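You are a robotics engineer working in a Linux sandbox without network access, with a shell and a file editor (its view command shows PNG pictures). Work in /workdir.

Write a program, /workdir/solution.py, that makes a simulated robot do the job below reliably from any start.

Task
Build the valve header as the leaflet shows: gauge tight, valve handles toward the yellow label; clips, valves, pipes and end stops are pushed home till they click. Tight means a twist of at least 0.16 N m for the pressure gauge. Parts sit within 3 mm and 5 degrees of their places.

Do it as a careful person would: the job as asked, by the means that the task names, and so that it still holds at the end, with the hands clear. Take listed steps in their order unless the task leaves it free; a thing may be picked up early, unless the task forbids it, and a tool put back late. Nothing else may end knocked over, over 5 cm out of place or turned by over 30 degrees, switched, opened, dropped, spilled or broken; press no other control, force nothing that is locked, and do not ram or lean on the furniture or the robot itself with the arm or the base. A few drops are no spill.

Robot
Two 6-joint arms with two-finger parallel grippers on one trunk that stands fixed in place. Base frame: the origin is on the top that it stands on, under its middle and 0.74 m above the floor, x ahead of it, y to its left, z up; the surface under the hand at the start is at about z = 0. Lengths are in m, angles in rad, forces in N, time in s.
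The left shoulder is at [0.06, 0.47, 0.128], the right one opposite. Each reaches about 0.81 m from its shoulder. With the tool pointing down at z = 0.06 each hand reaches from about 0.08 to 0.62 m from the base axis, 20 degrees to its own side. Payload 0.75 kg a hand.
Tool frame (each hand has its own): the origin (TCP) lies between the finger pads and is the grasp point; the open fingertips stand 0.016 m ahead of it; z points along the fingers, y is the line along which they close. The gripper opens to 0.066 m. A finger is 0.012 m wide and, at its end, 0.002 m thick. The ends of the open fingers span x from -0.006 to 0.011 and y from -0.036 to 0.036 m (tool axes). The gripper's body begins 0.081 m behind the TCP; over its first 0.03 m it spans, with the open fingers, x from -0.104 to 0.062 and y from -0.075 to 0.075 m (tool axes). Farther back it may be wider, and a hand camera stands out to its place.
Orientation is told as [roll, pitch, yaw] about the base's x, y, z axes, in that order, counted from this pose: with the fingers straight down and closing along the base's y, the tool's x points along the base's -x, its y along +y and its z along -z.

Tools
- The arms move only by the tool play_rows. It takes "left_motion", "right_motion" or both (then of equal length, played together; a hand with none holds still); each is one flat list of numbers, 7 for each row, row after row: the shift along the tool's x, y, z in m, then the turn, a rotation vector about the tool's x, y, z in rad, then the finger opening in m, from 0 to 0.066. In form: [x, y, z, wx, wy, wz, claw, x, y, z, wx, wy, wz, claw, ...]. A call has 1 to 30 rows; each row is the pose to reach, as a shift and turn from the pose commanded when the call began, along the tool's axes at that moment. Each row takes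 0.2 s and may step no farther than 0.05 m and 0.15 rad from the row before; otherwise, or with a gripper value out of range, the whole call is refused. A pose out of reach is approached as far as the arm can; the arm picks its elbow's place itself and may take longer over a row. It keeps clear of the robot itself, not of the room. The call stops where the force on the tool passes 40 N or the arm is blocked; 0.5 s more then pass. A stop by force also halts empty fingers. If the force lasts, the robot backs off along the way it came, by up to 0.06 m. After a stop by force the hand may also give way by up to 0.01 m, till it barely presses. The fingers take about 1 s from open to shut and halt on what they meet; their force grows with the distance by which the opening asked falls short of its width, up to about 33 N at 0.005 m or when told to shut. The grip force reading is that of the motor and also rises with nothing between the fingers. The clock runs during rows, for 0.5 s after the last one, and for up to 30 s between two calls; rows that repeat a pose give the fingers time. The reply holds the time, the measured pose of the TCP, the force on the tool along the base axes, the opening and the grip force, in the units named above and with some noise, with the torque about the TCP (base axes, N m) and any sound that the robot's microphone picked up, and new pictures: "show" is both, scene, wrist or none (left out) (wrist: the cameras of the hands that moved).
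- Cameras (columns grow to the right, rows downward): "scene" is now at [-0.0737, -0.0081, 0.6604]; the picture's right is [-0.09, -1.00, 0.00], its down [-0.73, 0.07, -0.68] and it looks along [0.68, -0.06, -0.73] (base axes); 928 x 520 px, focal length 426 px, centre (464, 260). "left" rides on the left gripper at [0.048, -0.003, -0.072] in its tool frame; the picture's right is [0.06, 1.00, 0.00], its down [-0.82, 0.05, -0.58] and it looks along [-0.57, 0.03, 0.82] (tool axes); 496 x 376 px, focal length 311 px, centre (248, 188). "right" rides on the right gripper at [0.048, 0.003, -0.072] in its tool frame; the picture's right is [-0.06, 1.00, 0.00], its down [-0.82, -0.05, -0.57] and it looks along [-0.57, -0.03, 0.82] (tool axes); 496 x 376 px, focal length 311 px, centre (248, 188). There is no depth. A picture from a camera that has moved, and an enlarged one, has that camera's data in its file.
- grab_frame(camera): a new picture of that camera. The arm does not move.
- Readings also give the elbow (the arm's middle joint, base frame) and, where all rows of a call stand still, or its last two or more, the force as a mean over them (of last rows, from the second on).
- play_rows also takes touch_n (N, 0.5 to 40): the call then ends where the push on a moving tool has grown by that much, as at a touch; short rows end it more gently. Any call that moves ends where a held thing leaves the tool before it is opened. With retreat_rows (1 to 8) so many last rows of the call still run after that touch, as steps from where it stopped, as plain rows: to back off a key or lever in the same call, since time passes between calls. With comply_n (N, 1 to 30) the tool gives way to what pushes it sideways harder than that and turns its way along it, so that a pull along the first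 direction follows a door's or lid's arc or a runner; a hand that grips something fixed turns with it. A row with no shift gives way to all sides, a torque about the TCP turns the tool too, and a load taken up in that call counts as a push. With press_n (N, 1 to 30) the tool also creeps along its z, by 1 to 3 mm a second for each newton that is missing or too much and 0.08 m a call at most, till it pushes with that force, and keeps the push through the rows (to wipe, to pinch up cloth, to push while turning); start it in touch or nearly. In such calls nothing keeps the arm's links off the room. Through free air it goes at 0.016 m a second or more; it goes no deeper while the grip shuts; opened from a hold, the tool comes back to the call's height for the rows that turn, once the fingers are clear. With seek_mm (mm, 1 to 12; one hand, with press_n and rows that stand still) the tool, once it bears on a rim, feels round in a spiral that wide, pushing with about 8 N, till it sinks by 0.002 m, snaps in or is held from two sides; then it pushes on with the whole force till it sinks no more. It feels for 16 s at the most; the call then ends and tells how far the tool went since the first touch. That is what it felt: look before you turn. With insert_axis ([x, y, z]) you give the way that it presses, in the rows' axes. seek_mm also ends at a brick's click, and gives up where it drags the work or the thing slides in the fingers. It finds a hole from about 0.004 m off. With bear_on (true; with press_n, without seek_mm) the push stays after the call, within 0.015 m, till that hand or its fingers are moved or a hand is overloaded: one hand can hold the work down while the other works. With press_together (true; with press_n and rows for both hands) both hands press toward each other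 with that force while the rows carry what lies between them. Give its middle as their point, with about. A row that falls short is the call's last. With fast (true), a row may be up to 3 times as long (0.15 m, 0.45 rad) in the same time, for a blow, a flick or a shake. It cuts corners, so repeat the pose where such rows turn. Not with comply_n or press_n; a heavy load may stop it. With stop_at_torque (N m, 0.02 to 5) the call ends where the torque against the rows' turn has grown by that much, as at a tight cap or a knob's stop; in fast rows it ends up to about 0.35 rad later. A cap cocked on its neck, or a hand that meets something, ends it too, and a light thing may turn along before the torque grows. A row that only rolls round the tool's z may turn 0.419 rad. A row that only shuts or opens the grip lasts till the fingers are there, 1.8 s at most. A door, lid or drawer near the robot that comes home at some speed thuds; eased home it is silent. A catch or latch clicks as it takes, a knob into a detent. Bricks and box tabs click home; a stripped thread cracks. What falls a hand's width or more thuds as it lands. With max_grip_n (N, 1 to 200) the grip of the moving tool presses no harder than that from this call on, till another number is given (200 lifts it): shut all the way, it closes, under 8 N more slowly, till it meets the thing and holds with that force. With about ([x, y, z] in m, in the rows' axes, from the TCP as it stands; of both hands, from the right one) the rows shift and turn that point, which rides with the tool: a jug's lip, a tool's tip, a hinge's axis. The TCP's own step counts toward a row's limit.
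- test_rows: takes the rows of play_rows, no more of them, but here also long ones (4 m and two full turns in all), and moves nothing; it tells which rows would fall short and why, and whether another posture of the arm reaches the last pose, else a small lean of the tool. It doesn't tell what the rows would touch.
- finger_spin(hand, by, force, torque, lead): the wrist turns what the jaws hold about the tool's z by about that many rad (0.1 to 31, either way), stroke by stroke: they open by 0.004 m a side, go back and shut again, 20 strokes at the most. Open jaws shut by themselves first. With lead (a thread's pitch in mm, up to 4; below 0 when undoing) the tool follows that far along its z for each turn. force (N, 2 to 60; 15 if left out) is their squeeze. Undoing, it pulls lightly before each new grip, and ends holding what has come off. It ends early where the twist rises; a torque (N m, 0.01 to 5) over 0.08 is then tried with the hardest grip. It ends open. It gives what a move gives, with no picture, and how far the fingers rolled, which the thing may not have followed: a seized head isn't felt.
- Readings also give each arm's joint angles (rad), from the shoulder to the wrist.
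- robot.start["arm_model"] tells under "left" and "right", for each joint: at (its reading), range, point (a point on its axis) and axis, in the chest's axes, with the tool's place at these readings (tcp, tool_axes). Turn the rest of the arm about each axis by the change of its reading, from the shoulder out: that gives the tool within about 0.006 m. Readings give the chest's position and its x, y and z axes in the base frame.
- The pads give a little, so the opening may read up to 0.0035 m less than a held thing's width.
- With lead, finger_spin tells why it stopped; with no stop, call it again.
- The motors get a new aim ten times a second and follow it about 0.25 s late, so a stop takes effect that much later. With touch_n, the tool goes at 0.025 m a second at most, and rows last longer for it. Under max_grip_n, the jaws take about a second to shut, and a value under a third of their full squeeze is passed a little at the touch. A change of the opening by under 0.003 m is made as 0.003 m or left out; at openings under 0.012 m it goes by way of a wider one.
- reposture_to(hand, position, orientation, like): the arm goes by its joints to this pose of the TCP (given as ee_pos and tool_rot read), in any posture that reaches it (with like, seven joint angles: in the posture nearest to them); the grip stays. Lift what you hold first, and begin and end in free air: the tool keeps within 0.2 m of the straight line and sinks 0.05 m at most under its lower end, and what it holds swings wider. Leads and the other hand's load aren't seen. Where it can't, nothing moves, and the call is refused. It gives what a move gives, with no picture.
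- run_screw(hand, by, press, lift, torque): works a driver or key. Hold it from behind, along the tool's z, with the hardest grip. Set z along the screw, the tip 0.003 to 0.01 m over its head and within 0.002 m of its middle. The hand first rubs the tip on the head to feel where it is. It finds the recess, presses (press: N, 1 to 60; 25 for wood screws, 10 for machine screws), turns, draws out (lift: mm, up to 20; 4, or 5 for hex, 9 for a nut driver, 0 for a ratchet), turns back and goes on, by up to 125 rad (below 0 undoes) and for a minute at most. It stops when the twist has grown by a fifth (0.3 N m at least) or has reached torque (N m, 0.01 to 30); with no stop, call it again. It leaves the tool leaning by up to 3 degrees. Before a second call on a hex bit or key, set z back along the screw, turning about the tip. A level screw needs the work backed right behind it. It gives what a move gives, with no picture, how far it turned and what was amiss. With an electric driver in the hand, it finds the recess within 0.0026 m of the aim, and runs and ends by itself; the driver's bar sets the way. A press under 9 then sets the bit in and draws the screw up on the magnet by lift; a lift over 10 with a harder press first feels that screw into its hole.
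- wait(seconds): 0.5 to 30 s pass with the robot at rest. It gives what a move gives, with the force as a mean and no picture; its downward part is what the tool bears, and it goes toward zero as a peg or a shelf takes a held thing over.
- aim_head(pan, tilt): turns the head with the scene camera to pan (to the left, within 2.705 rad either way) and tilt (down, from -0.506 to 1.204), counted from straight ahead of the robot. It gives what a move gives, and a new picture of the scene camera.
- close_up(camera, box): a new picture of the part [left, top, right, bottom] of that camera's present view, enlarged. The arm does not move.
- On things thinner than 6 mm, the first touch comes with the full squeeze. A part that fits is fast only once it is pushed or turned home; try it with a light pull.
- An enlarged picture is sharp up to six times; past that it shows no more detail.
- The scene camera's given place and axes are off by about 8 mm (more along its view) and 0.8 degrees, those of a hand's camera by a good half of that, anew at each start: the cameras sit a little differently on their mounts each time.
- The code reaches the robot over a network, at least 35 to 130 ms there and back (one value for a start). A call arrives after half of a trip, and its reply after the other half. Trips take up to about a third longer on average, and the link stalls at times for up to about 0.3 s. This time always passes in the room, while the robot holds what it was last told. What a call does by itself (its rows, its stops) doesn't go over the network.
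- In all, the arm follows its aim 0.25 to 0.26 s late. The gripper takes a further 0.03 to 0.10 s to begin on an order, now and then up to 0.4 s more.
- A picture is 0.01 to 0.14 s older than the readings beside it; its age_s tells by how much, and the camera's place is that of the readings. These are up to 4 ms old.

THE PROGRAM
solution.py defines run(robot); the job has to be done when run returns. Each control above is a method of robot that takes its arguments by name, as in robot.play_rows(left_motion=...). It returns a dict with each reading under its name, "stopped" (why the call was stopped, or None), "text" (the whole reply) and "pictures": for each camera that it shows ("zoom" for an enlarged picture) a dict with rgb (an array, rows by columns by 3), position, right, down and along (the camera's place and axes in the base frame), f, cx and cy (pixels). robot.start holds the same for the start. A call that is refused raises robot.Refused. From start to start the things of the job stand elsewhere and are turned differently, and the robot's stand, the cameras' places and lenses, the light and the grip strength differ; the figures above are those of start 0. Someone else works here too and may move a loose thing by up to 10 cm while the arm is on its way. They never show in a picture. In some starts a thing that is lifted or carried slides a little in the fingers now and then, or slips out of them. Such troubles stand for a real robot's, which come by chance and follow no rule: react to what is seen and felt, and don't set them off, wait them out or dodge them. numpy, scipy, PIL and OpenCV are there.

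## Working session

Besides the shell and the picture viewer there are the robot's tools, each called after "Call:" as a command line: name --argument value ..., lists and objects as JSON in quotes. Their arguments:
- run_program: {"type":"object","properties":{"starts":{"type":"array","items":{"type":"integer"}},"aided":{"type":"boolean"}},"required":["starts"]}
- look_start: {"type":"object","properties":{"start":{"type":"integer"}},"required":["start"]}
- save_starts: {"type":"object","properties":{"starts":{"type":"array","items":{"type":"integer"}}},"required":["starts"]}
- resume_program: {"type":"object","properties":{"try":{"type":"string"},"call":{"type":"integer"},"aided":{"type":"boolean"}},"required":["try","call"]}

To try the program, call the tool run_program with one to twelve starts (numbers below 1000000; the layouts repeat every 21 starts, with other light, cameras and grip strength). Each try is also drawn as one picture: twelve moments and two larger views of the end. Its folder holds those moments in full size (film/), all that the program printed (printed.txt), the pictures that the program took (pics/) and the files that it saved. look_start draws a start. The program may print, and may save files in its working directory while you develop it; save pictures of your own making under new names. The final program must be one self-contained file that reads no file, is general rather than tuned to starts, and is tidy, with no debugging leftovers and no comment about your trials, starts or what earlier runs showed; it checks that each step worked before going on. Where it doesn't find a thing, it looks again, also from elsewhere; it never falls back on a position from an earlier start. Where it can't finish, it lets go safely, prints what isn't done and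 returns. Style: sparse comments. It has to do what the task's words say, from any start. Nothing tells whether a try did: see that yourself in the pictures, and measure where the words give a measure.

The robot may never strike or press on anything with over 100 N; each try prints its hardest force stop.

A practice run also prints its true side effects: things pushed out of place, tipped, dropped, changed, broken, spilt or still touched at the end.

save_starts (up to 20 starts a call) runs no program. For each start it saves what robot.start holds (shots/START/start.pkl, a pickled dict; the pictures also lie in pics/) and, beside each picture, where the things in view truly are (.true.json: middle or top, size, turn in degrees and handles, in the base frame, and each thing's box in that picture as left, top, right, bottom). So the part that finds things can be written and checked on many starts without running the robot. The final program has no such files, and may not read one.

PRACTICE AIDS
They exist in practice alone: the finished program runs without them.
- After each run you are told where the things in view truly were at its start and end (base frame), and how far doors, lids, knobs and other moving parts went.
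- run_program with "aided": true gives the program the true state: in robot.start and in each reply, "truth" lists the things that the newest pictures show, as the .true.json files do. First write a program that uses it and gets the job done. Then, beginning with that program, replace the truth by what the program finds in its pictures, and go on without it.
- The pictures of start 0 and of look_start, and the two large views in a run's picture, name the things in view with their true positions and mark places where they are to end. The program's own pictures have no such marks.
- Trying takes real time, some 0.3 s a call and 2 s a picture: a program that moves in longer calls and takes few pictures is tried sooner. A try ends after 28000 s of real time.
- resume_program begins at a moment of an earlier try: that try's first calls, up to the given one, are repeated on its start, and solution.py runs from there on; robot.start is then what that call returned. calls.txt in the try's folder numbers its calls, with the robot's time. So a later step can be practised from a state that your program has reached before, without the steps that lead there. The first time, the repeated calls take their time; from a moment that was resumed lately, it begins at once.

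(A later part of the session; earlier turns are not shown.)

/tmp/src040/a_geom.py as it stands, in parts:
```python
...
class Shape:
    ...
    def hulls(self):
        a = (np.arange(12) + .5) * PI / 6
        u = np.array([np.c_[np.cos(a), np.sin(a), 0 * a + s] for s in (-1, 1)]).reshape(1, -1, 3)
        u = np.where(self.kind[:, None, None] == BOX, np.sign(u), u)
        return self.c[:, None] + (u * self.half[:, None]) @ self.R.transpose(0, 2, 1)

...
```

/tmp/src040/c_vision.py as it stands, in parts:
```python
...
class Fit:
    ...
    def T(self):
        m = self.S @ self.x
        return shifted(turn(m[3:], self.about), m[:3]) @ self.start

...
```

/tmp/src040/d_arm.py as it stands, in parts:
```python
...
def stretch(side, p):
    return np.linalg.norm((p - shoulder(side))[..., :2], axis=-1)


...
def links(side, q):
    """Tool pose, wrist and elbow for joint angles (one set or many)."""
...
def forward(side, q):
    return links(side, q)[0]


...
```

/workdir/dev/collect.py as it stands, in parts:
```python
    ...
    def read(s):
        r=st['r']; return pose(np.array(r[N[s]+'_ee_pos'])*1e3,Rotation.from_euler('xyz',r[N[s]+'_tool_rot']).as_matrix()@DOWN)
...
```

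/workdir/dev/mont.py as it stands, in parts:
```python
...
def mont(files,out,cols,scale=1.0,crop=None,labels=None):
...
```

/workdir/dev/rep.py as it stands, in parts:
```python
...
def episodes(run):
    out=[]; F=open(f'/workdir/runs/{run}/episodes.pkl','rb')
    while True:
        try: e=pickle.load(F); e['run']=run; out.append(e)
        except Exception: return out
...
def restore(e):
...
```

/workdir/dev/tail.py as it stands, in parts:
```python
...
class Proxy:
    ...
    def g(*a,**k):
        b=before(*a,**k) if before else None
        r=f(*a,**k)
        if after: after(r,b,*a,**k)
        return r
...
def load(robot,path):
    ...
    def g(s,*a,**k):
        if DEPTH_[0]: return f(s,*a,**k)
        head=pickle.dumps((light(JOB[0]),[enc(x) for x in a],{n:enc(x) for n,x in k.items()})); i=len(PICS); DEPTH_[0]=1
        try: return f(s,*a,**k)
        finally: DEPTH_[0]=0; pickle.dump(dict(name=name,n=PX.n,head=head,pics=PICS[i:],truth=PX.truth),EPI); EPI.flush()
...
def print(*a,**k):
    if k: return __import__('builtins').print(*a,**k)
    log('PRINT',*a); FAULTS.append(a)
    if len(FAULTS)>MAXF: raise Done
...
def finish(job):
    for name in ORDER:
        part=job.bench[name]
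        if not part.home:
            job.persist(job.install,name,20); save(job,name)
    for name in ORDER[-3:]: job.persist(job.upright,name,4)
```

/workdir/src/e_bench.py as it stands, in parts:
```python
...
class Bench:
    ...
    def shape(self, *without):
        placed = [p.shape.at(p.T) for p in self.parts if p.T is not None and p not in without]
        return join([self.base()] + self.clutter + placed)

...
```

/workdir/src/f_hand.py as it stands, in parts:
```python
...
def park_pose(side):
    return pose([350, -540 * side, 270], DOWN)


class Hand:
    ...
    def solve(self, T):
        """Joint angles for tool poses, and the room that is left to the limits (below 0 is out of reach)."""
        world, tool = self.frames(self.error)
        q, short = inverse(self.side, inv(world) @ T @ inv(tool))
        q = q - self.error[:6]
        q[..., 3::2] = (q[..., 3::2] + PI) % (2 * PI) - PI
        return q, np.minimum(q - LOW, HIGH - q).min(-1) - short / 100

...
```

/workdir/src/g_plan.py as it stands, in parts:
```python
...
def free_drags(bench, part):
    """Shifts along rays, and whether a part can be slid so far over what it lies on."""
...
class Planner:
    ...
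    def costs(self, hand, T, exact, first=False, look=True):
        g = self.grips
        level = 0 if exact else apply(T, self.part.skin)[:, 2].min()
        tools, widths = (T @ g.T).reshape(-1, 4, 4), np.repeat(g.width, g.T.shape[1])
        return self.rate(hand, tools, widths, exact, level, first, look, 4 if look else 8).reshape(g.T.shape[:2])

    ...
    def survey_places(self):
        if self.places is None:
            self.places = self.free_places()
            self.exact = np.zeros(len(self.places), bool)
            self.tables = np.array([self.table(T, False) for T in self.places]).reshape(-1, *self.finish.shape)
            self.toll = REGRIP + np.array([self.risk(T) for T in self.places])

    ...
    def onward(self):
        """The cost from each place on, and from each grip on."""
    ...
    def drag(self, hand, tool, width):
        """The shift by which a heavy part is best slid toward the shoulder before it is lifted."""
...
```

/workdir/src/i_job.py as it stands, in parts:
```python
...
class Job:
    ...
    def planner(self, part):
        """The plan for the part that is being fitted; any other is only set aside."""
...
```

```bash
cd /workdir && cat dev/rep.py dev/util.py; ls runs | tail -40 | tr '\n' ' '; cat > /tmp/h.py <<'E'
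exec(open('/workdir/dev/util.py').read())
import glob
for f in sorted(glob.glob('/workdir/runs/0[34]*/servo.pkl')):
    L=[]
    with open(f,'rb') as fh:
        try:
            while True: L.append(pickle.load(fh))
        except Exception: pass
    first=True
    for d in L:
        if d['load']>3 and first:
            T0=forward(d['side'],d['q0']); T1=forward(d['side'],d['path'][-1]); T=forward(d['side'],d['q'])
            _,w,e=links(d['side'],d['path'][-1])
            print(f.split('/')[-2],d['side'],'stretch %.0f wrist %.0f'%(stretch(d['side'],T1[:3,3]),stretch(d['side'],w)),'q',np.round(d['path'][-1][[1,2,4]],2).tolist(),'up %.0f got %.0f'%(T1[2,3]-T0[2,3],T[2,3]-T0[2,3]),'dq',((d['q']-d['path'][-1])*1e3).round(),'F',d['force'])
        first=d['load']<=3
E
python3 /tmp/h.py
```

```text
exec(open('/workdir/dev/util.py').read())
import types, os
def episodes(run):
    out=[]; F=open(f'/workdir/runs/{run}/episodes.pkl','rb')
    while True:
        try: e=pickle.load(F); e['run']=run; out.append(e)
        except Exception: return out
def pic(run,d): return dict(d,rgb=cv2.imread(f'/workdir/runs/{run}/'+d['file'])[...,::-1].copy())
class Out(Exception): pass
class Player:
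    Refused=KeyError
    def __init__(s,e): s.e=e; s.i=0; s.start=pickle.load(open('/workdir/shots/0/start.pkl','rb'))
    def nxt(s,key):
        if s.i>=len(s.e['pics']): raise Out
        s.i+=1; return {'pictures':{key:pic(s.e['run'],s.e['pics'][s.i-1])}}
    def grab_frame(s,camera): return s.nxt(camera)
    def close_up(s,**k): return s.nxt('zoom')
    def aim_head(s,**k): return s.nxt('scene')
def cam(d):
    if d is None: return None
    v=object.__new__(View); vars(v).update(d); return v
def restore(e):
    L,a,k=pickle.loads(e['head']); job=Job(Player(e)); b=job.bench
    b.board,b.mount=L['board'],L['mount']; b.clutter=[Shape(arrays=c) for c in L['clutter']]
    for p,d in zip(b.parts,L['parts']): vars(p).update(d)
    for h,d in zip(job.hands,L['hands']): vars(h).update(d); h.held=h.held and b[h.held]; h.wide=cam(h.wide)
    vars(job.eyes).update(L['eyes']); job.eyes.wide=cam(job.eyes.wide)
    def dec(x):
        if x[0]=='View': v=View(pic(e['run'],x[1][0]),x[1][1]); v.T=x[2]; return v
        if x[0]=='Part': return b[x[1]]
        if x[0]=='Hand': return job.hands[x[1]=='right']
        if x[0]=='Shape': return Shape(arrays=x[1])
        if x[0]=='Pic': return pic(e['run'],x[1])
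        if x[0]=='List': return [dec(y) for y in x[1]]
        return x[1]
    return job,[dec(x) for x in a],{n:dec(x) for n,x in k.items()}
def replay(e):
    job,a,k=restore(e); return job,a,getattr(job.eyes,e['name'])(*a,**k)
def ep(run,n,name=None): return [e for e in episodes(run) if e['n']==n and name in (None,e['name'])][0]
def things(e):
    t=e['truth'] or []; return t['things'] if isinstance(t,dict) else t
def D(A,B): v,w=gap(A,B); return f'{v.round(1)}{(w/DEG).round(1)}'
class Mosaic(Player):
    """serves scene close-ups from all the scene pictures of an episode"""
    def __init__(s,e,wide=None):
        Player.__init__(s,e); s.P=sorted((pic(e['run'],d) for d in e['pics']),key=lambda p:p['f']); s.w=wide or dict(f=s.P[0]['f'],centre=np.array([s.P[0]['cx'],s.P[0]['cy']])-.5)
    def aim_head(s,**k): return {'pictures':{'scene':s.P[0]}}
    def close_up(s,camera,box):
        k=928/(box[2]-box[0]); f=s.w['f']*k; c=(s.w['centre']+.5-box[:2])*k; out=np.zeros((520,928,3),np.uint8)
        for p in s.P:
            a=f/p['f']
            if a<.7: continue
            M=np.c_[np.eye(2)*a,c-.5-a*(np.array([p['cx'],p['cy']])-.5)]
            cv2.warpAffine(p['rgb'],M,(928,520),out,cv2.INTER_CUBIC,cv2.BORDER_TRANSPARENT)
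        return {'pictures':{'zoom':dict(s.P[0],rgb=out,f=f,cx=c[0],cy=c[1])}}
def tr_of(th,part,T=None):
    c=[t for t in th if part.kind in t['name'] and (part.colour or '') in t['name'] and 'mount' not in t['name'] and 'board' not in t['name']]
    T=part.T if T is None else T
    return min(c,key=lambda t:norm(np.array(t['centre'])*1e3-part.centre(T))) if c and T is not None else None
def alltruth(st):
    out={}
    for k in (st%21,st%21+21):
        if k<40:
            for c in ('scene','left','right'):
                for t in json.load(open(f'/workdir/shots/{k}/pics/000_{c}.true.json'))['things']:
                    out[t['name'],round(t['centre'][0],2) if 'clip' in t['name'] else 0,round(t['centre'][1],1) if 'clip' in t['name'] else 0]=t
    return list(out.values())
import sys,glob,json,pickle,time
sys.path.insert(0,'/workdir/dev')
for f in sorted(glob.glob('/workdir/src/*.py')): exec(compile(open(f).read(),f,'exec'))
from mont import mont
np.set_printoptions(precision=2,suppress=True,linewidth=170)
def loadpic(f):
    d=json.load(open(f[:-4]+'.json')); d['rgb']=cv2.imread(f)[...,::-1].copy(); return d
def draw(view,items,others=None,k=1,gamma=1):
    im=cv2.resize(np.ascontiguousarray((255*(view.raw[...,::-1]/255.)**gamma).astype(np.uint8)),None,fx=k,fy=k,interpolation=cv2.INTER_CUBIC)
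    for i,sh in enumerate(items):
        e=Edges(view,sh,others,2000)
        for u,b in zip(e.uv,e.border): cv2.circle(im,tuple(((u+.5)*k*8-4).astype(int)),7,[(0,255,0),(255,0,255),(255,255,0)][i%3] if b else (0,160,255),-1,cv2.LINE_AA,3)
    return im
NAME={-1:'left',1:'right'}
def readT(r,s): return pose(np.array(r[NAME[s]+'_ee_pos'])*1e3,Rotation.from_euler('xyz',r[NAME[s]+'_tool_rot']).as_matrix()@DOWN)
def readq(r,s): return np.delete(np.array(r[NAME[s]+'_joint angles']),2)
def truth(s): return {(t['name'],i):t for i,t in enumerate(json.load(open(f'/workdir/shots/{s}/pics/000_scene.true.json'))['things'])}
037_start47 037_start49 037_start51 037_start52 037_start60 038_start44 038_start45 038_start46 038_start47 038_start48 038_start50 038_start51 038_start52 039_start44 039_start45 039_start46 039_start47 039_start48 039_start50 039_start51 039_start52 040_start44 040_start45 040_start46 040_start47 040_start50 040_start51 040_start52 040_start53 041_start42 041_start43 042_start42 043_start54 043_start55 043_start56 043_start57 043_start58 043_start59 043_start61 043_start62 030_start9 -1 stretch 639 wrist 505 q [0.61, 1.29, 0.51] up 36 got 38 dq [  2.   4. -11.   1.   3.  -5.] F [ 0.7 -1.  -6.5]
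031_start0 -1 stretch 650 wrist 526 q [0.69, 1.15, 0.7] up 36 got 37 dq [ 0.  4. -9. -2. -2.  1.] F [  9.9 -11.6  -6.5]
031_start1 1 stretch 660 wrist 526 q [0.69, 1.16, 0.6] up 36 got 37 dq [-1.  1. -2.  9. -5. -3.] F [ 7.2  5.3 -5.8]
031_start1 1 stretch 287 wrist 243 q [-0.16, 2.42, 0.76] up 36 got 36 dq [-1. -4.  4.  1.  1. -4.] F [-0.5 -0.2 -6.5]
031_start7 -1 stretch 666 wrist 525 q [0.69, 1.16, 0.53] up 36 got 36 dq [  0.   3.   0. -10.  -9.  10.] F [ 10.3 -10.   -5.1]
031_start9 -1 stretch 639 wrist 505 q [0.61, 1.29, 0.51] up 36 got 38 dq [  0.   4. -13.  10.   3.  -8.] F [ 1.8 -4.1 -5.8]
035_start0 -1 stretch 650 wrist 526 q [0.69, 1.15, 0.7] up 36 got 35 dq [ 0. -1.  6. -2. -8.  1.] F [ 8.  -8.8 -5.8]
035_start1 1 stretch 661 wrist 526 q [0.69, 1.16, 0.59] up 36 got 36 dq [-1.  0.  1.  9.  3. -4.] F [ 2.   1.2 -7.5]
035_start1 1 stretch 287 wrist 234 q [-0.21, 2.44, 0.74] up 36 got 36 dq [-2. -2.  1.  6.  1. -8.] F [ 0.2 -0.1 -7.3]
035_start18 1 stretch 657 wrist 522 q [0.68, 1.19, 0.57] up 36 got 36 dq [-0.  4. -8.  1.  6. -2.] F [ 1.5  1.8 -8.4]
035_start19 -1 stretch 642 wrist 554 q [0.81, 0.93, 0.98] up 36 got 35 dq [  1.  13. -20.   2.   6.   6.] F [15.1 -9.8 -5.8]
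037_start44 1 stretch 435 wrist 315 q [0.1, 2.19, 0.48] up 35 got 34 dq [-1.  2.  0. -5.  3.  8.] F [ 7.   2.1 -6.6]
037_start46 -1 stretch 658 wrist 522 q [0.68, 1.19, 0.57] up 36 got 36 dq [ 1. -2.  1. -2. -2.  8.] F [ 2.6 -2.2 -6.4]
037_start47 -1 stretch 673 wrist 539 q [0.74, 1.06, 0.64] up 36 got 12 dq [-0. 38. -1.  5. -7.  2.] F [ 24.  -16.  -12.8]
037_start49 -1 stretch 669 wrist 527 q [0.7, 1.15, 0.54] up 36 got 37 dq [-1.  5. -9.  1. -2. -5.] F [ 6.2 -5.4 -6.5]
037_start51 -1 stretch 641 wrist 523 q [0.68, 1.17, 0.72] up 36 got 37 dq [-0. -1. -0.  1. -1.  1.] F [-1.8  0.3 -6.9]
037_start52 -1 stretch 685 wrist 505 q [0.71, 1.35, 0.26] up 36 got 36 dq [ -2.   6.  -9. -15.  -1.   8.] F [ 7.8 -6.5 -8.6]
037_start52 -1 stretch 471 wrist 425 q [0.35, 1.7, 0.89] up 36 got 37 dq [-0.  2. -5. -3. -1.  2.] F [ 5.9 -1.1 -7.2]
037_start60 1 stretch 639 wrist 504 q [0.61, 1.31, 0.53] up 36 got 36 dq [ 1. -0.  2. -4. -9.  8.] F [ 7.1  5.  -6.1]
039_start44 1 stretch 617 wrist 467 q [0.53, 1.53, 0.4] up 35 got 36 dq [-4. -2.  3. -5. -4.  1.] F [ 3.   3.1 -8. ]
039_start45 1 stretch 615 wrist 485 q [0.55, 1.41, 0.55] up 36 got 40 dq [ -0.  -1. -10.   1.   3.  -2.] F [ 7.1  6.9 -5.3]
039_start45 1 stretch 469 wrist 543 q [0.76, 1.02, 1.75] up 36 got 37 dq [ 0.  3. -8. -0.  7. -8.] F [10.9  0.9 -5.5]
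039_start46 1 stretch 613 wrist 460 q [0.51, 1.57, 0.38] up 35 got 34 dq [-1.  2.  1.  2. -1. -5.] F [ 1.9  3.7 -8.7]
039_start47 -1 stretch 630 wrist 529 q [0.7, 1.13, 0.9] up 36 got 35 dq [ -1.  -0.   4.   3. -12.  -2.] F [ 4.3 -1.7 -6.9]
039_start48 1 stretch 612 wrist 464 q [0.51, 1.55, 0.46] up 36 got 36 dq [-1.  0. -3.  6.  4. -2.] F [ 1.3  1.1 -8.7]
039_start48 1 stretch 462 wrist 392 q [0.26, 1.86, 0.67] up 36 got 37 dq [ 0. -2.  2. -2. -9. -4.] F [ 4.7 -0.1 -6.3]
039_start50 -1 stretch 592 wrist 474 q [0.51, 1.47, 0.65] up 36 got 37 dq [ 1. -2.  3. -6.  1.  7.] F [ 1.8 -1.9 -7.2]
039_start51 -1 stretch 591 wrist 471 q [0.5, 1.49, 0.59] up 36 got 36 dq [ 0. -0.  1. -3. -1.  8.] F [-0.3 -0.5 -7.2]
039_start52 -1 stretch 633 wrist 485 q [0.58, 1.44, 0.45] up 36 got 33 dq [ 1.  0.  7. -6. -2.  0.] F [ 3.4 -3.3 -6.9]
039_start52 1 stretch 631 wrist 545 q [0.75, 0.96, 1.01] up 36 got 18 dq [-0. 32. -5. -1. -2. -5.] F [ 20.9  23.5 -11.9]
039_start52 1 stretch 355 wrist 455 q [0.48, 1.59, 1.74] up 35 got 34 dq [ 1.  2. -2. -5. -3.  1.] F [ 9.  -2.  -6.5]
040_start44 -1 stretch 600 wrist 475 q [0.55, 1.5, 0.75] up 38 got 40 dq [-1. -1. -3.  4.  2. -1.] F [-1.5  1.6 -5.5]
040_start45 1 stretch 615 wrist 485 q [0.54, 1.41, 0.55] up 38 got 41 dq [-1. -2. -6. 13. -1. -9.] F [ 4.4  6.2 -6.9]
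040_start45 1 stretch 469 wrist 544 q [0.76, 1.01, 1.76] up 38 got 37 dq [-1.  6. -8. -0.  4. -6.] F [ 8.4  0.5 -7.4]
040_start46 -1 stretch 634 wrist 508 q [0.62, 1.27, 0.64] up 38 got 37 dq [-2.  0.  0. 10. -3. -9.] F [ 6.4 -7.6 -6.4]
040_start47 -1 stretch 632 wrist 531 q [0.7, 1.11, 0.91] up 38 got 36 dq [-1. -1.  7. -3. -6.  6.] F [ 3.3 -1.4 -6.5]
040_start50 -1 stretch 594 wrist 476 q [0.51, 1.46, 0.65] up 38 got 38 dq [-1. -2.  3.  6. -0. -4.] F [ 0.1  0.7 -6.9]
040_start51 -1 stretch 588 wrist 472 q [0.5, 1.48, 0.62] up 38 got 36 dq [-1.  1.  3. -4. -3. -3.] F [ 5.5 -6.2 -6.7]
040_start51 -1 stretch 596 wrist 534 q [0.69, 1.02, 1.15] up 38 got 37 dq [-1. -3. 11.  6. -8. -1.] F [ 0.8 -0.8 -6.6]
040_start52 -1 stretch 633 wrist 484 q [0.58, 1.45, 0.46] up 38 got 35 dq [ 0.  2.  4. -7. -9. 10.] F [ 3.4 -3.5 -9.6]
040_start52 1 stretch 640 wrist 560 q [0.82, 0.81, 1.11] up 38 got 36 dq [ 1.  1.  5. -1. -6.  0.] F [ 3.4  3.4 -7.3]
040_start52 1 stretch 326 wrist 309 q [0.07, 2.21, 1.09] up 36 got 37 dq [ 1. -2.  1.  1.  0. -1.] F [ 1.7 -1.1 -7.3]
040_start52 -1 stretch 560 wrist 536 q [0.7, 1.01, 1.35] up 38 got 37 dq [ 0.  2. -3. -3. -2.  7.] F [-5.6  4.6 -8.7]
040_start53 -1 stretch 603 wrist 480 q [0.53, 1.44, 0.6] up 38 got 36 dq [ 0.  1.  1.  6. -0. -1.] F [ 1.7 -2.7 -7.6]
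041_start42 -1 stretch 602 wrist 476 q [0.52, 1.46, 0.58] up 38 got 40 dq [-1. -0. -3.  3. -3.  4.] F [ 3.8 -5.6 -8.1]
041_start43 1 stretch 618 wrist 482 q [0.53, 1.42, 0.47] up 38 got 38 dq [-1.  1. -2. 11.  1. -9.] F [ 2.2  1.8 -6.7]
041_start43 1 stretch 474 wrist 397 q [0.27, 1.83, 0.65] up 38 got 38 dq [-1.  0. -0.  1. -0.  3.] F [-0.2  0.2 -8. ]
043_start54 1 stretch 624 wrist 444 q [0.53, 1.68, 0.33] up 38 got 37 dq [ -3.   4.  -0. -20.   8.  24.] F [ 4.1  2.2 -7.8]
043_start55 1 stretch 631 wrist 489 q [0.6, 1.42, 0.54] up 37 got 37 dq [ -0.   1.   2. -10.   2.   2.] F [ 2.7  2.3 -6.5]
043_start56 -1 stretch 586 wrist 460 q [0.46, 1.53, 0.56] up 38 got 39 dq [-3.  2. -6.  5. -2. -1.] F [ 6.7 -8.1 -6.4]
043_start57 1 stretch 669 wrist 548 q [0.78, 0.98, 0.79] up 38 got 14 dq [-0. 40. -7. -1. -1. -9.] F [ 20.7  23.6 -13. ]
043_start58 -1 stretch 644 wrist 520 q [0.67, 1.19, 0.68] up 38 got 37 dq [-1.  2. -0. -1. -5.  4.] F [ 8.8 -9.5 -6.8]
043_start59 1 stretch 595 wrist 442 q [0.46, 1.66, 0.38] up 39 got 40 dq [-0.  2. -5.  1.  2.  3.] F [ 5.7  7.3 -6.7]
043_start59 1 stretch 451 wrist 374 q [0.21, 1.93, 0.61] up 38 got 38 dq [ 0.  1. -2. -0. -3. -6.] F [-0.5 -0.6 -6. ]
043_start61 -1 stretch 620 wrist 532 q [0.71, 1.11, 0.91] up 38 got 37 dq [-4.  5. -6. -6.  2.  4.] F [ 6.7 -3.5 -6.5]
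043_start62 -1 stretch 594 wrist 524 q [0.68, 1.17, 1.08] up 39 got 38 dq [ 0. -0.  1.  6.  6. -3.] F [ 0.1  1.6 -7.4]
043_start62 -1 stretch 478 wrist 394 q [0.27, 1.85, 0.6] up 38 got 39 dq [ 1. -1. -0. -3. -5.  5.] F [ 3.8 -0.5 -7.3]
```

View /workdir/runs/043_start57/o0000_bench.jpg

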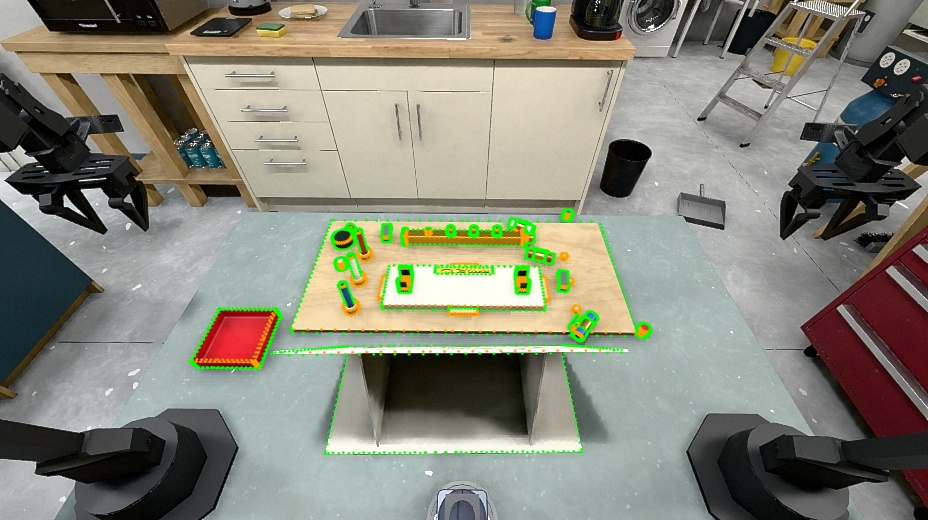

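```bash
cd /workdir && cat src/b_parts.py | sed -n 1,142p; cat src/e_bench.py | sed -n 1,110p
```

```text
# ---------------------------------------------------------------- the parts

BOARD_TOP, RAISED = 14., 36.
BOARD_X, BOARD_Y = (-105., 225.), 350.
COLOURS = {'blue': BLUE, 'white': WHITE, 'red': RED}
HOLDER_X = {'blue': -55., 'white': 20., 'red': 95.}
SPIGOT_Y = {'blue': 32., 'white': -23., 'red': -78.}
STUD_Y, SADDLE_Y = 86.3, 125.3


def board_shape():
    s = [box(BOARD_X, BOARD_Y, (-BOARD_TOP, 0), WOOD), rod(5, 0, 8, WOOD, np.array([175., 310, 0]))]
    for a in (-1, 1):
        s += [box((56 * a, 68 * a), 30, (0, 8.5), WOOD), box(30, (171 * a, 183 * a), (0, 8.5), WOOD)]
    for x in HOLDER_X.values():
        s += [rod(7, 0, 11, WOOD, np.array([x, -235, 0])), rod(15, 0, 17, WOOD, np.array([x, 235, 0]))]
    return Shape(s)


def mount_shape():
    s = [box(55, 170, (0, 16), WHITE), box((31, 51), 65, (15, 16.1), BRASS)]
    for y in (-SADDLE_Y, SADDLE_Y):
        span = (y - 12.3, y + 12.3)
        s.append(box(22.6, span, (16, 28), BLACK))
        for a in (-1, 1):
            s += [box((13.5 * a, 19.9 * a), span, (28, 53.5), BLACK), box((15.5 * a, 19.4 * a), span, (52.5, 55.5), BLACK)]
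            s += [box((19.9 * a, 22.6 * a), (y + 10.6 * b, y + 12.3 * b), (28, 50.5), BLACK) for b in (-1, 1)]
    return Shape(s)


def header_shape():
    s = [box(12.7, 140, 12.7, BRASS), rod(11.7, -168, -150, BRASS, axis=Y), rod(6.9, 12.7, 24.5, BRASS, STUD_Y * Y)]
    for a in (-1, 1):
        s += [box(16, (140 * a, 149 * a), 14.8, BRASS), box(14.8, (140 * a, 149 * a), 16, BRASS),
              box(14.8, (145 * a, 150 * a), 14.8, BRASS)]
    for y in SPIGOT_Y.values():
        s += [rod(10.3, 12.7, 16, BRASS, y * Y), rod(7.9, 16, 32, COPPER, y * Y), rod(6.9, 31, 33, COPPER, y * Y)]
    return Shape(s)


def clip_shape():
    return Shape([box(22.35, 9.8, (13, 18.5), GREY)] + [box((20 * a, 22.8 * a), 9.8, (0, 13), GREY) for a in (-1, 1)])


def gauge_shape():
    return Shape([rod(10.7, 0, 15.5, BRASS), rod(5.4, 15.5, 21, BRASS), rod(25, -8.5, 12, BLACK, 45 * Z, X),
                  rod(23, -10.5, -8, BLACK, 45 * Z, X), rod(23, 11, 12.2, PLAIN, 45 * Z, X)])


def valve_shape(c):
    return Shape([rod(12, .7, 16.8, c), rod(11.3, 0, 1, c), rod(11.3, 16.8, 43.8, BRASS), rod(12, 43.8, 61.3, c),
                  rod(11.3, 61, 62, c), rod(4.8, 10, 19, BRASS, 30 * Z, X), box((18.3, 25), 5.1, (12.6, 47.2), c),
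                  ring(7.8, 0, c), ring(7.8, 62, c)])


def pipe_shape(c):
    return Shape([rod(8, 0, 85, c), ring(5.7, 0, c), ring(5.7, 85, c)])


def stop_shape(c):
    return Shape([rod(12, .5, 3.5, c), rod(12, 3.5, 7.8, PLAIN), rod(12, 7.8, 16, c), rod(12, 16, 19.8, c),
                  rod(10, 19.8, 22, c), ring(8, .5, c)])


def leaflet_shape():
    return Shape([slab([95, 0, 8], [-55, 0, 265], X, -3, (-210, 210), WHITE), box((-97, 90), 210, (0, 4), PLAIN)])


def tray_shape():
    walls = [box(*spans, (0, 26), RED) for a in (-1, 1) for spans in (((56 * a, 60 * a), 60), (60, (56 * a, 60 * a)))]
    return Shape([box(60, 60, (0, 3), RED)] + walls)


BOARD, MOUNT, LEAFLET, TRAY = board_shape(), mount_shape(), leaflet_shape(), tray_shape()
FLIP = turn(PI * Z)
UPEND = {'valve': turn(PI * X, 31 * Z), 'pipe': turn(PI * X, 42.5 * Z)}
LOOKALIKE = {'valve': UPEND['valve'], 'gauge': turn(PI * Z, .4 * X)}


class Part:
    """A loose thing: its shape, the ways it can lie (ups), and the turns that leave it looking the same (twins)."""

    def __init__(self, name, shape, middle, ups, twins=(), colour=None):
        self.name, self.shape, self.middle, self.colour = name, shape, np.array(middle, float), colour
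        self.kind = name.split()[-1]
        self.weight = {'header': 5.3, 'gauge': .7, 'valve': .4}.get(self.kind, .1)
        self.round = self.kind in ('pipe', 'stop')
        self.twins = np.array([np.eye(4)] + list(twins))
        self.stuffs = [s for s in np.unique(shape.stuff) if s < WOOD]
        P = np.concatenate([shape.points(*shape.outline(d * 1e4)[:2]) for d in (X, Y, X + Y, X - Y)])
        tips = (P @ np.r_[np.eye(3), -np.eye(3)].T).argmax(0)
        self.skin = P[np.r_[np.unique(np.round(P / 3.5), axis=0, return_index=True)[1], tips]]
        self.radius = np.linalg.norm(self.skin - self.middle, axis=1).max()
        self.rests = []
        for up in ups:
            R = frame(up, Z if abs(up[2]) < .9 else X).T
            self.rests.append(pose(np.r_[-(R @ self.middle)[:2], -(P @ R[2]).min()], R))
        self.T, self.last, self.hints, self.missed = None, None, [], []
        self.home, self.set_in, self.lead = False, 0, 0.
        self.used, self.failed = [], []

    def forget(self):
        self.last, self.T = self.last if self.T is None else self.T, None

    def foot(self, T):
        return apply(T, self.skin)[:, 2].min()

    def lean(self, T):
        """The turn that takes a pose to the nearest way of lying on a level top."""
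        turns = np.r_[self.twins, [LOOKALIKE.get(self.kind, np.eye(4))]]
        ups = np.concatenate([(rest @ turns)[:, 2, :3] for rest in self.rests]) @ T[:3, :3].T
        return swing(ups[ups[:, 2].argmax()], Z)

    def centre(self, T=None):
        return apply(self.T if T is None else T, self.middle)

    def lying(self, step, both_ends=False):
        """Its poses on a level top, with the middle over the origin."""
        out = []
        upended = [rest @ UPEND[self.kind] for rest in self.rests if both_ends and self.kind == 'valve']
        for rest in self.rests + upended:
            whole = step if self.round and abs(rest[2, 2]) > .9 else 180 if self.kind == 'clip' and rest[2, 2] else 360
            out += [turn(a * DEG * Z) @ rest for a in np.arange(0, whole, step)]
        return out


def make_parts():
    spins = [turn(a * DEG * Z) for a in range(15, 360, 15)]
    upended = [UPEND['pipe'] @ A for A in [np.eye(4)] + spins]
    parts = [Part('header', header_shape(), (0, -3, 0), (Z, X, -X))]
    for colour, c in COLOURS.items():
        parts.append(Part(colour + ' pipe', pipe_shape(c), 42.5 * Z, (Z, X), spins + upended, colour))
    for colour, c in COLOURS.items():
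        parts.append(Part(colour + ' valve', valve_shape(c), (2, 0, 31), ((-.28, .96, 0), Z), (), colour))
    parts.append(Part('gauge', gauge_shape(), 38 * Z, (Z, X, -X)))
    for which in ('first', 'second'):
        parts.append(Part(which + ' clip', clip_shape(), 12 * Z, (Z, -Z, Y, X), [FLIP]))
    for colour, c in COLOURS.items():
        parts.append(Part(colour + ' stop', stop_shape(c), 11 * Z, (Z, -Z, X), spins, colour))
    return parts


# ---------------------------------------------------------------- the bench

TABLE = np.array([[200., -550], [690, 550]])
FOUND, SURE = .48, .65


class Bench:
    """Where everything is, as last seen."""

    def __init__(self):
        self.board = self.mount = None
        self.clutter = []
        self.parts = make_parts()

    def __getitem__(self, name):
        return next(p for p in self.parts if p.name == name)

    def base(self):
        return None if self.board is None else BOARD.at(self.board) + MOUNT.at(self.mount)

    def shape(self, *without):
        placed = [p.shape.at(p.T) for p in self.parts if p.T is not None and p not in without]
        return join([self.base()] + self.clutter + placed)

    def ground(self, P):
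        if self.board is None:
            return BOARD_TOP + 0 * P[..., 0]
        x, y, _ = apply(inv(self.board), P).T
        on_board = (BOARD_X[0] < x) & (x < BOARD_X[1]) & (np.abs(y) < BOARD_Y)
        return BOARD_TOP * on_board + 16 * ((np.abs(x) < 55) & (np.abs(y) < 170))

    def on_table(self, p, slack=0):
        inside = (p[:2] > TABLE[0] - slack).all() and (p[:2] < TABLE[1] + slack).all()
        return inside and all(leaflet.distance(p[None]).min() > 25 for leaflet in self.clutter[:1])

    def straddles(self, part, T):
        return np.ptp(self.ground(apply(T, part.skin))) > 0

    def tipped(self, part, T):
        """How a part at T comes to rest, hanging over an edge if need be."""
        for _ in range(3):
            c, P = part.centre(T), apply(T, part.skin)
            lift = np.c_[np.ones(len(P)), np.cross(P - c, Z)[:, :2]]
            z, *w = linprog([1, 0, 0], -lift, P[:, 2] - self.ground(P), bounds=[(None, None), (-.2, .2), (-.2, .2)]).x
            T = shifted(turn([*w, 0], c) @ T, z * Z)
        return T

    def settled(self, part, T, ray):
        """The pose T, slid along the line of sight till the part lies on what is under it."""
        under = self.base().only(self.base().kind == BOX).near(part.centre(T), part.radius + 40)
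        step = ray / abs(ray[2])
        P = apply(T, part.skin)
        for s in np.arange(P[:, 2].min() + 1, -30, -.5):
            if under.distance(P + s * step).min(initial=9) > (-3.5 if s > P[:, 2].min() else -1.3):
                break
        return shifted(T, (s - 1) * step)


class Search:
    """Looks for a part in one view, by the colours that the known things leave unexplained."""

    def __init__(self, view, bench, part, hidden=None, near=None):
        self.view, self.bench, self.part, self.near = view, bench, part, near
        self.known = join([bench.shape(part), hidden])
        self.cell = max(1.4, part.radius / 22)
        far = view.depth(view.on_level(view.size / 2, 20)) if near is None else max(view.depth(near), 60)
        self.scale = max(1., self.cell * view.f / far)
        size = tuple(np.round(view.size / self.scale).astype(int))
        cells = (np.dstack(np.meshgrid(*map(np.arange, size))) + .5) * self.scale
        P = view.on_level(cells, 25)[..., :2]
        table = (view.rays(cells)[..., 2] < 0) & (P > TABLE[0] - 60).all(-1) & (P < TABLE[1] + 60).all(-1) | (near is not None)
        self.maps = {s: cv2.resize(view.stuff[s], size, interpolation=cv2.INTER_AREA) * table for s in part.stuffs}
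        self.free = np.ones(size[::-1], np.float32)
        if self.known is not None:
            k = self.known
            top = k.hulls()[..., 2].max(1)
            flat = (k.stuff == WOOD) | ((top < BOARD_TOP + 18) & (k.half.max(1) > 60) & (k.half.max(1) < 200))
            self.free -= view.paint(k.only(~flat), self.scale)
            for s in self.maps:
                same = (k.stuff == s) | ((s == GREY) & (k.stuff == BLACK))
                self.maps[s] *= self.free * (1 - cv2.dilate(view.paint(k.only(same), self.scale), np.ones((3, 3))))
        self.any = np.max(list(self.maps.values()), 0)

    def seeds(self):
        view, near, blur = self.view, self.near, self.part.radius / self.cell / 2.5
        heat = np.prod([cv2.GaussianBlur(m, (0, 0), blur) for m in self.maps.values()], 0) ** (1 / len(self.maps))
        if len(self.maps) == 1:
            heat = heat - cv2.GaussianBlur(self.any, (0, 0), 2.5 * blur)
        rows, columns = np.nonzero((heat == cv2.dilate(heat, np.ones((int(3 * blur) | 1,) * 2))) & (heat > .02))
        out = []
        for i in np.argsort(-heat[rows, columns]):
            uv = (np.array([columns[i], rows[i]]) + .5) * self.scale - .5
            p = view.on_level(uv, 25)
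            if view.rays(uv)[2] < 0 and self.bench.on_table(p, self.part.radius / 4) and (near is None or norm((p - near)[:2]) < self.part.radius + 15):
                out.append(uv)
        return out[:4]

    def match(self, T, reach):
        """How well the colours agree with the part at T, at the best shift within reach cells."""
        view, shape = self.view, self.part.shape.at(T)
        uv = (view.project(shape.hulls().reshape(-1, 3)) + .5) / self.scale - .5
        lo = np.maximum(np.floor(uv.min(0)) - 3, -reach).astype(int)
        hi = np.minimum(np.ceil(uv.max(0)) + 4, np.array(self.free.shape[::-1]) + reach).astype(int)
        if (hi - lo).min() < 4:
            return -1., np.zeros(2)
        grid = np.dstack(np.meshgrid(np.arange(lo[0], hi[0]), np.arange(lo[1], hi[1])))
        first, far = shape.cast(view.eye, view.eye + view.rays((grid.reshape(-1, 2) + .5) * self.scale - .5))
        label = np.where(np.isfinite(far), shape.stuff[first], -1).reshape(grid.shape[:2])
```

```bash
cd /workdir && for s in 54 55 56 57 58 59 61 62; do echo "$s: $(grep -m1 '^\[[0-9]*\] mount' runs/043_start$s/log.txt | cut -c1-60) $(grep -m1 '  header' runs/043_start$s/log.txt | cut -c1-70) $(grep -m1 'plan header' runs/043_start$s/log.txt | cut -c1-100)"; done; grep -h "plan header" runs/04[01]*/log.txt | cut -c1-100; grep -A16 "SAVED header" runs/043_start56/log.txt | cut -c1-200; grep -A14 "\] mount" runs/043_start56/log.txt | cut -c1-200
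```

```text
54: [18] mount [430.  -38.7  14. ] clutter [array([211.5, -14. , [18]   header (array([616.7,   5.5,  30.4]), array([ 0.2, -0. , 10. ]) [32] plan header right w 15.8 firm True cost 33.3 z [ 8.4  3.6 -4. ] at [616.7   5.5  30.4] 2s
55: [18] mount [416.8  56.   14. ] clutter [array([172.9,  -0.4, [18]   header (array([611.4,   4.5,  31.4]), array([ 0.2,  0.1, 10. ]) [32] plan header right w 15.8 firm True cost 14.1 z [ 8.1  1.5 -5.7] at [611.4   4.5  31.4] 2s
56: [16] mount [422.7  34.2  14. ] clutter [array([196.5,   2.6, [16]   header (array([571.4,  30.2,  30.3]), array([ 0.,  0., 10.])) [30] plan header left w 15.8 firm True cost 7.5 z [ 6.8 -1.9 -7.1] at [571.4  30.2  30.3] 3s
57: [16] mount [414.1  -0.5  14. ] clutter [array([203.8,  17.2, [16]   header (array([559.7,  -5.3,  31. ]), array([ 0.2,  0. , 10. ]) [30] plan header right w 15.8 firm True cost 23.5 z [ 6.7  1.6 -7.2] at [559.7  -5.3  31. ] 1s
58: [19] mount [436.6  49.5  14. ] clutter [array([198.7, -48.7, [19]   header (array([584.6,  46.2,  30.4]), array([ 0.1,  0. , 10. ]) [33] plan header left w 15.8 firm True cost 11.4 z [ 6.7 -1.8 -7.2] at [584.6  46.2  30.4] 2s
59: [16] mount [423.1 -53.7  14. ] clutter [array([198.8, -59.6, [16]   header (array([605. ,  -1.9,  31. ]), array([ 0.2, -0. , 10. ]) [30] plan header right w 15.8 firm True cost 19.7 z [ 7.6  3.1 -5.7] at [605.   -1.9  31. ] 2s
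61: [18] mount [413.2  59.1  14. ] clutter [array([189.2, 113.5, [18]   header (array([559.7,  91.1,  32.5]), array([ 0.2, -0.1, 10. ]) [32] plan header left w 25.4 firm True cost 2.6 z [ 2.3 -4.9 -8.4] at [559.7  91.1  32.5] 1s
62: [17] mount [422.6  44.9  14. ] clutter [array([184.4,  93.2, [17]   header (array([562.2,  82.5,  30.7]), array([ 0.1,  0. , 10. ]) [31] plan header left w 15.8 firm True cost 14.7 z [ 6.6  2.3 -7.1] at [562.2  82.5  30.7] 2s
[30] plan header left w 15.8 firm True cost 10.1 z [ 2.2 -8.  -5.6] at [584.3  62.4  30.2] 2s
[30] plan header right w 15.8 firm True cost 20.7 z [ 6.5  2.7 -7.2] at [604.7 -36.   30.3] 2s
[51] plan header right w 25.4 firm True cost 1.5 z [-3.7 -1.  -9.2] at [ 520.7 -480.    16.4] 2s
[31] plan header left w 15.8 firm True cost 11.0 z [ 6.8 -1.9 -7.1] at [586.8  34.5  31.5] 1s
[31] plan header left w 15.8 firm True cost 16.6 z [ 1.7 -6.9 -7.1] at [576.6  29.8  30.3] 2s
[31] plan header left w 15.8 firm True cost 4.0 z [ 6.8 -2.1 -7.1] at [574.   34.1  31.3] 2s
[30] plan header left w 15.8 firm True cost 4.4 z [ 6.8 -1.9 -7.1] at [578.7  47.4  30.1] 2s
[41] plan header left w 15.8 firm True cost 6.6 z [ 6.8 -1.9 -7.1] at [586.5  34.1  31.7] 2s
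[82] plan header left w 25.4 firm True cost 1.1 z [ 0.  -4.  -9.2] at [429.4  -5.4  53.8] 0s
[32] plan header left w 15.8 firm True cost 28.0 z [ 7.5 -3.4 -5.7] at [629.3 -19.7  30.4] 1s
[57] plan header right w 25.4 firm True cost 21.3 z [ 0.   5.6 -8.3] at [429.2  53.3  57.5] 1s
[78] plan header right w 15.8 firm True cost 4.5 z [ 1.8  6.8 -7.1] at [ 380.7 -381.    16.6] 1s
[127] plan header left w 25.4 firm True cost 1.1 z [-1.6 -3.4 -9.3] at [436.7  47.5  46.7] 0s
[30] plan header left w 15.8 firm True cost 4.0 z [ 6.8 -1.8 -7.2] at [560.9  39.5  30.5] 1s
[31] plan header left w 15.8 firm True cost 4.0 z [ 6.8 -1.8 -7.1] at [567.4  49.8  30.1] 1s
[30] plan header right w 15.8 firm True cost 20.1 z [ 6.7  1.9 -7.2] at [596.8 -42.6  29.2] 1s
[50] plan header right w 25.4 firm True cost 0.9 z [ 3.8  1.  -9.2] at [ 541.3 -460.5   16.6] 2s
[62] plan header right w 25.4 firm True cost 1.2 z [ 3.7  1.  -9.3] at [ 487.1 -474.    15.3] 2s
[69] plan header right w 25.4 firm True cost 1.8 z [ 3.7  1.1 -9.2] at [ 541.1 -459.4   16.1] 2s
[65] SAVED header 65 true[426.  40.  66.] 90.0 0 t=123 real=204 robot=137
[65] plan first clip left w 30.4 firm False cost 15.0 z [ 6.8 -1.9 -7.1] at [617.3  15.4  26.1] 2s
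[67]   locate left 0.08 n19 [ 1.  -0.4 -0.6][-0.   0.  -0.1]
[68]   spot first clip [ 5.6 -0.2  1.2][-0.4  1.  -1.7]
[69]     slide [-0.   1.4  1.2][0.1 0.1 0.2] F [-2.4  1.9  0.1] load 0.0
[70]   locate left 0.07 n15 [ 1.5 -0.8 -0. ][-0.2 -0.1 -0.1]
[71]   spot first clip [-36.9  -5.2   7.3][ 17.2 130.9 115.8]
[71] PRINT first clip: the first clip does not lie as thought
[72]     jaws 54.2 -> 54.3 0.0
[73]     slide [-1.  -0.6 -2.5][ 0.   0.3 -0.2] F [-0.2 -1.4 -0.8] load 0.0
[77]   inspect first clip 4 None (array([633.5,  15.5,  18.6]), array([3.1, 0.1, 9.5]))
[77] PRINT first clip: the first clip cannot be taken as it lies
[79] PRINT first clip: the first clip cannot be taken as it lies
[81] PRINT first clip: the first clip cannot be taken as it lies
[83] PRINT first clip: the first clip cannot be taken as it lies
[85] PRINT first clip: the first clip cannot be taken as it lies
[87] PRINT first clip: the first clip cannot be taken as it lies
[16] mount [422.7  34.2  14. ] clutter [array([196.5,   2.6, 135.8]), array([301.4, 481.9,   1.5])]
[16]   header (array([571.4,  30.2,  30.3]), array([ 0.,  0., 10.]))
[16]   blue pipe (array([368.9, 269.5,  56.5]), array([ 0.,  0., 10.]))
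[16]   white pipe (array([443.9, 269.1,  56.5]), array([ 0.,  0., 10.]))
[16]   red pipe (array([518.9, 268.7,  56.5]), array([ 0.,  0., 10.]))
[16]   blue valve (array([ 394.8, -188.5,   25.8]), array([-2. ,  9.8, -0.1]))
[16]   white valve (array([ 447.8, -261.8,   25.6]), array([7.1, 7.1, 0.1]))
[16]   red valve (array([ 513.4, -166.1,   25.5]), array([-9.7,  2.2,  0. ]))
[16]   gauge (array([556.9, 322.3,  26.2]), array([-8.7, -5. ,  0. ]))
[16]   first clip (array([617.3,  15.4,  26.1]), array([ 0.,  0., 10.]))
[16]   second clip (array([ 533.6, -221.6,   26.2]), array([-0.1,  0.1, 10. ]))
[16]   blue stop (array([ 484.6, -353.1,   10.6]), array([ 0.1, -0. , 10. ]))
[16]   white stop (array([473.2, 361.1,  24.6]), array([ 0.,  0., 10.]))
[16]   red stop (array([ 547.9, -298.2,   24.7]), array([ 0.1, -0. , 10. ]))
[22]   locate left 0.41 n305 [ 2.4 -5.9 -2.6][ 3.1 -0.4 -2.6]
```

```bash
cd /workdir && cat > dev/st.py <<'E'
exec(open('/workdir/dev/rep.py').read())
def state(run,n):
    """job as of the first episode after call n"""
    e=[e for e in episodes(run) if e['n']>n][0]
    job,a,k=restore(e); return job
def parked(job):
    for h in job.hands: h.held=None; h.load=0; h.q=h.solve(park_pose(h.side))[0]
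    return job
def topview(job,name,extra=(),k=1.3):
    im=np.full((int(520*k),int(1100*k),3),255,np.uint8); uv=lambda P:np.c_[(550-P[:,1])*k,(720-P[:,0])*k].astype(np.int32)
    for i,sh in enumerate([job.bench.shape()]+list(extra)):
        H=sh.hulls()
        for j in np.argsort(H[...,2].max(1)): cv2.polylines(im,[cv2.convexHull(uv(H[j]))],True,[(0,0,0),(0,0,255),(0,160,0),(255,0,0)][min(i,3)],1)
    cv2.imwrite(name,im); return im
E
cat > /tmp/a.py <<'E'
exec(open('/workdir/dev/st.py').read())
for run,n in (('043_start57',30),('043_start54',32)):
    job=parked(state(run,n)); part=job.current=job.bench['header']; part.failed=[]
    print(run,[h.error[6:10] for h in job.hands])
    P=job.planner(part); g=P.grips
    first=np.array([P.costs(h,part.T,True,True) for h in job.hands]); P.drags=free_drags(job.bench,part)
    print('free',P.drags[1].sum(1)*8-8)
    P.survey_places(); lying,held=P.onward()
    rows=[]
    for h,c,t in np.argwhere(np.isfinite(first)):
        hand,tool=job.hands[h],part.T@g.T[c,t]; v=P.drag(hand,tool,g.width[c])
        rows.append((h,g.width[c],first[h,c,t],stretch(hand.side,tool[:3,3]),stretch(hand.side,tool[:3,3]+v),*v[:2],P.finish[h,c],held[h,c],*tool[:3,2]*10))
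    rows=np.array(rows)
    for h in (0,1):
        r=rows[rows[:,0]==h]; print(len(r)); print(r[np.argsort(r[:,2]+np.minimum(r[:,8],50))][:8].round(1))
    topview(job,f'/tmp/{run}.png')
mont('/tmp/m.png',1,1,['/tmp/043_start57.png','/tmp/043_start54.png']) if 0 else cv2.imwrite('/tmp/m.png',np.vstack([cv2.imread(f'/tmp/043_start{s}.png')[:560] for s in (57,54)]))
E
python3 /tmp/a.py
```

```text
043_start57 [array([-1.73,  6.66, -0.08, -0.  ]), array([-9.26, -2.08,  0.42, -0.  ])]
free [ 0  0  0  0  0  0  0  0 24 24 24 24 24 16 16  8  0  0  0  0  8  8  8  8  8  8  8  0  0  0  0  0  0  0  0  0]
10
[[  0.   15.8   1.8 696.7 673.6 -12.   20.8   1.6   4.6   5.9  -3.7  -7.2]
 [  0.   15.8   7.  700.9 677.8 -12.   20.8   1.4   4.4   5.9  -3.7  -7.2]
 [  0.   15.8   7.7 699.6 676.5 -12.   20.8   5.8   8.8   7.   -4.4  -5.7]
 [  0.   15.8   2.5 696.9 673.7 -12.   20.8   inf  15.8   3.2  -6.2  -7.1]
 [  0.   15.8   5.1 700.9 677.7 -12.   20.8  12.3  15.3   4.7  -5.2  -7.2]
 [  0.   15.8   5.9 700.1 677.  -12.   20.8  11.7  14.7   1.8  -8.1  -5.6]
 [  0.   15.8   5.4 700.  676.9 -12.   20.8   inf  16.    7.8  -2.4  -5.7]
 [  0.   15.8   8.4 701.  677.9 -12.   20.8   inf  15.8   3.2  -6.2  -7.1]]
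17
[[  1.   15.8   4.2 666.7 658.7  -6.1  -5.1   0.4   3.4   6.7   1.6  -7.2]
 [  1.   15.8   3.8 666.5 658.5  -6.1  -5.1   2.    5.    6.1   3.3  -7.2]
 [  1.   15.8   5.  666.8 658.8  -6.1  -5.1   1.7   4.7   1.8   6.8  -7.1]
 [  1.   15.8   4.8 665.7 657.7  -6.1  -5.1   4.3   7.3   2.2   8.   -5.6]
 [  1.   15.8   7.4 663.1 655.1  -6.1  -5.1   1.8   4.8   1.8   6.8  -7.1]
 [  1.   15.8   9.7 666.4 658.4  -6.1  -5.1   0.7   3.7   0.1   8.3  -5.6]
 [  1.   15.8   0.7 662.9 654.9  -6.1  -5.1   inf  14.8   6.7   1.6  -7.2]
 [  1.   15.8   0.4 662.4 654.4  -6.1  -5.1   inf  15.2   3.5   6.   -7.2]]
043_start54 [array([ 4.7 ,  7.54, -1.85, -0.  ]), array([ 4.09,  4.94, -1.08,  0.  ])]
free [ 32  32  40  40  48  56  72  32   8   8   8   8  16  16  16  24  40  80  88  88  88  88  80  80  72  80 144  48  48  48  56  56  48  40  40  32]
6
[[  0.   15.8   5.8 710.9 656.  -86.7 -15.3   inf  30.6   7.6  -3.1  -5.7]
 [  0.   15.8   5.9 710.3 686.6 -20.8  12.    inf  31.9   9.1  -1.1  -4. ]
 [  0.   15.8   7.4 709.8 679.5 -30.1  10.9   inf  30.9   8.5  -3.5  -4. ]
 [  0.   15.8   7.6 712.1 642.9 -78.8  13.9   inf  31.3   5.5  -4.3  -7.2]
 [  0.   15.8   9.6 711.4 642.3 -78.8  13.9   inf  36.9   8.2  -1.   -5.7]
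 [  0.   15.8  10.8 712.2 642.9 -78.8  13.9   inf  51.4   4.2  -5.6  -7.1]]
2
[[   1.    15.8    6.1  742.4  635.8  -25.  -141.8    inf   15.5    8.4    3.6   -4. ]
 [   1.    15.8   11.4  743.5  657.6  -76.2  -44.     inf   15.     7.6    3.2   -5.7]]
```

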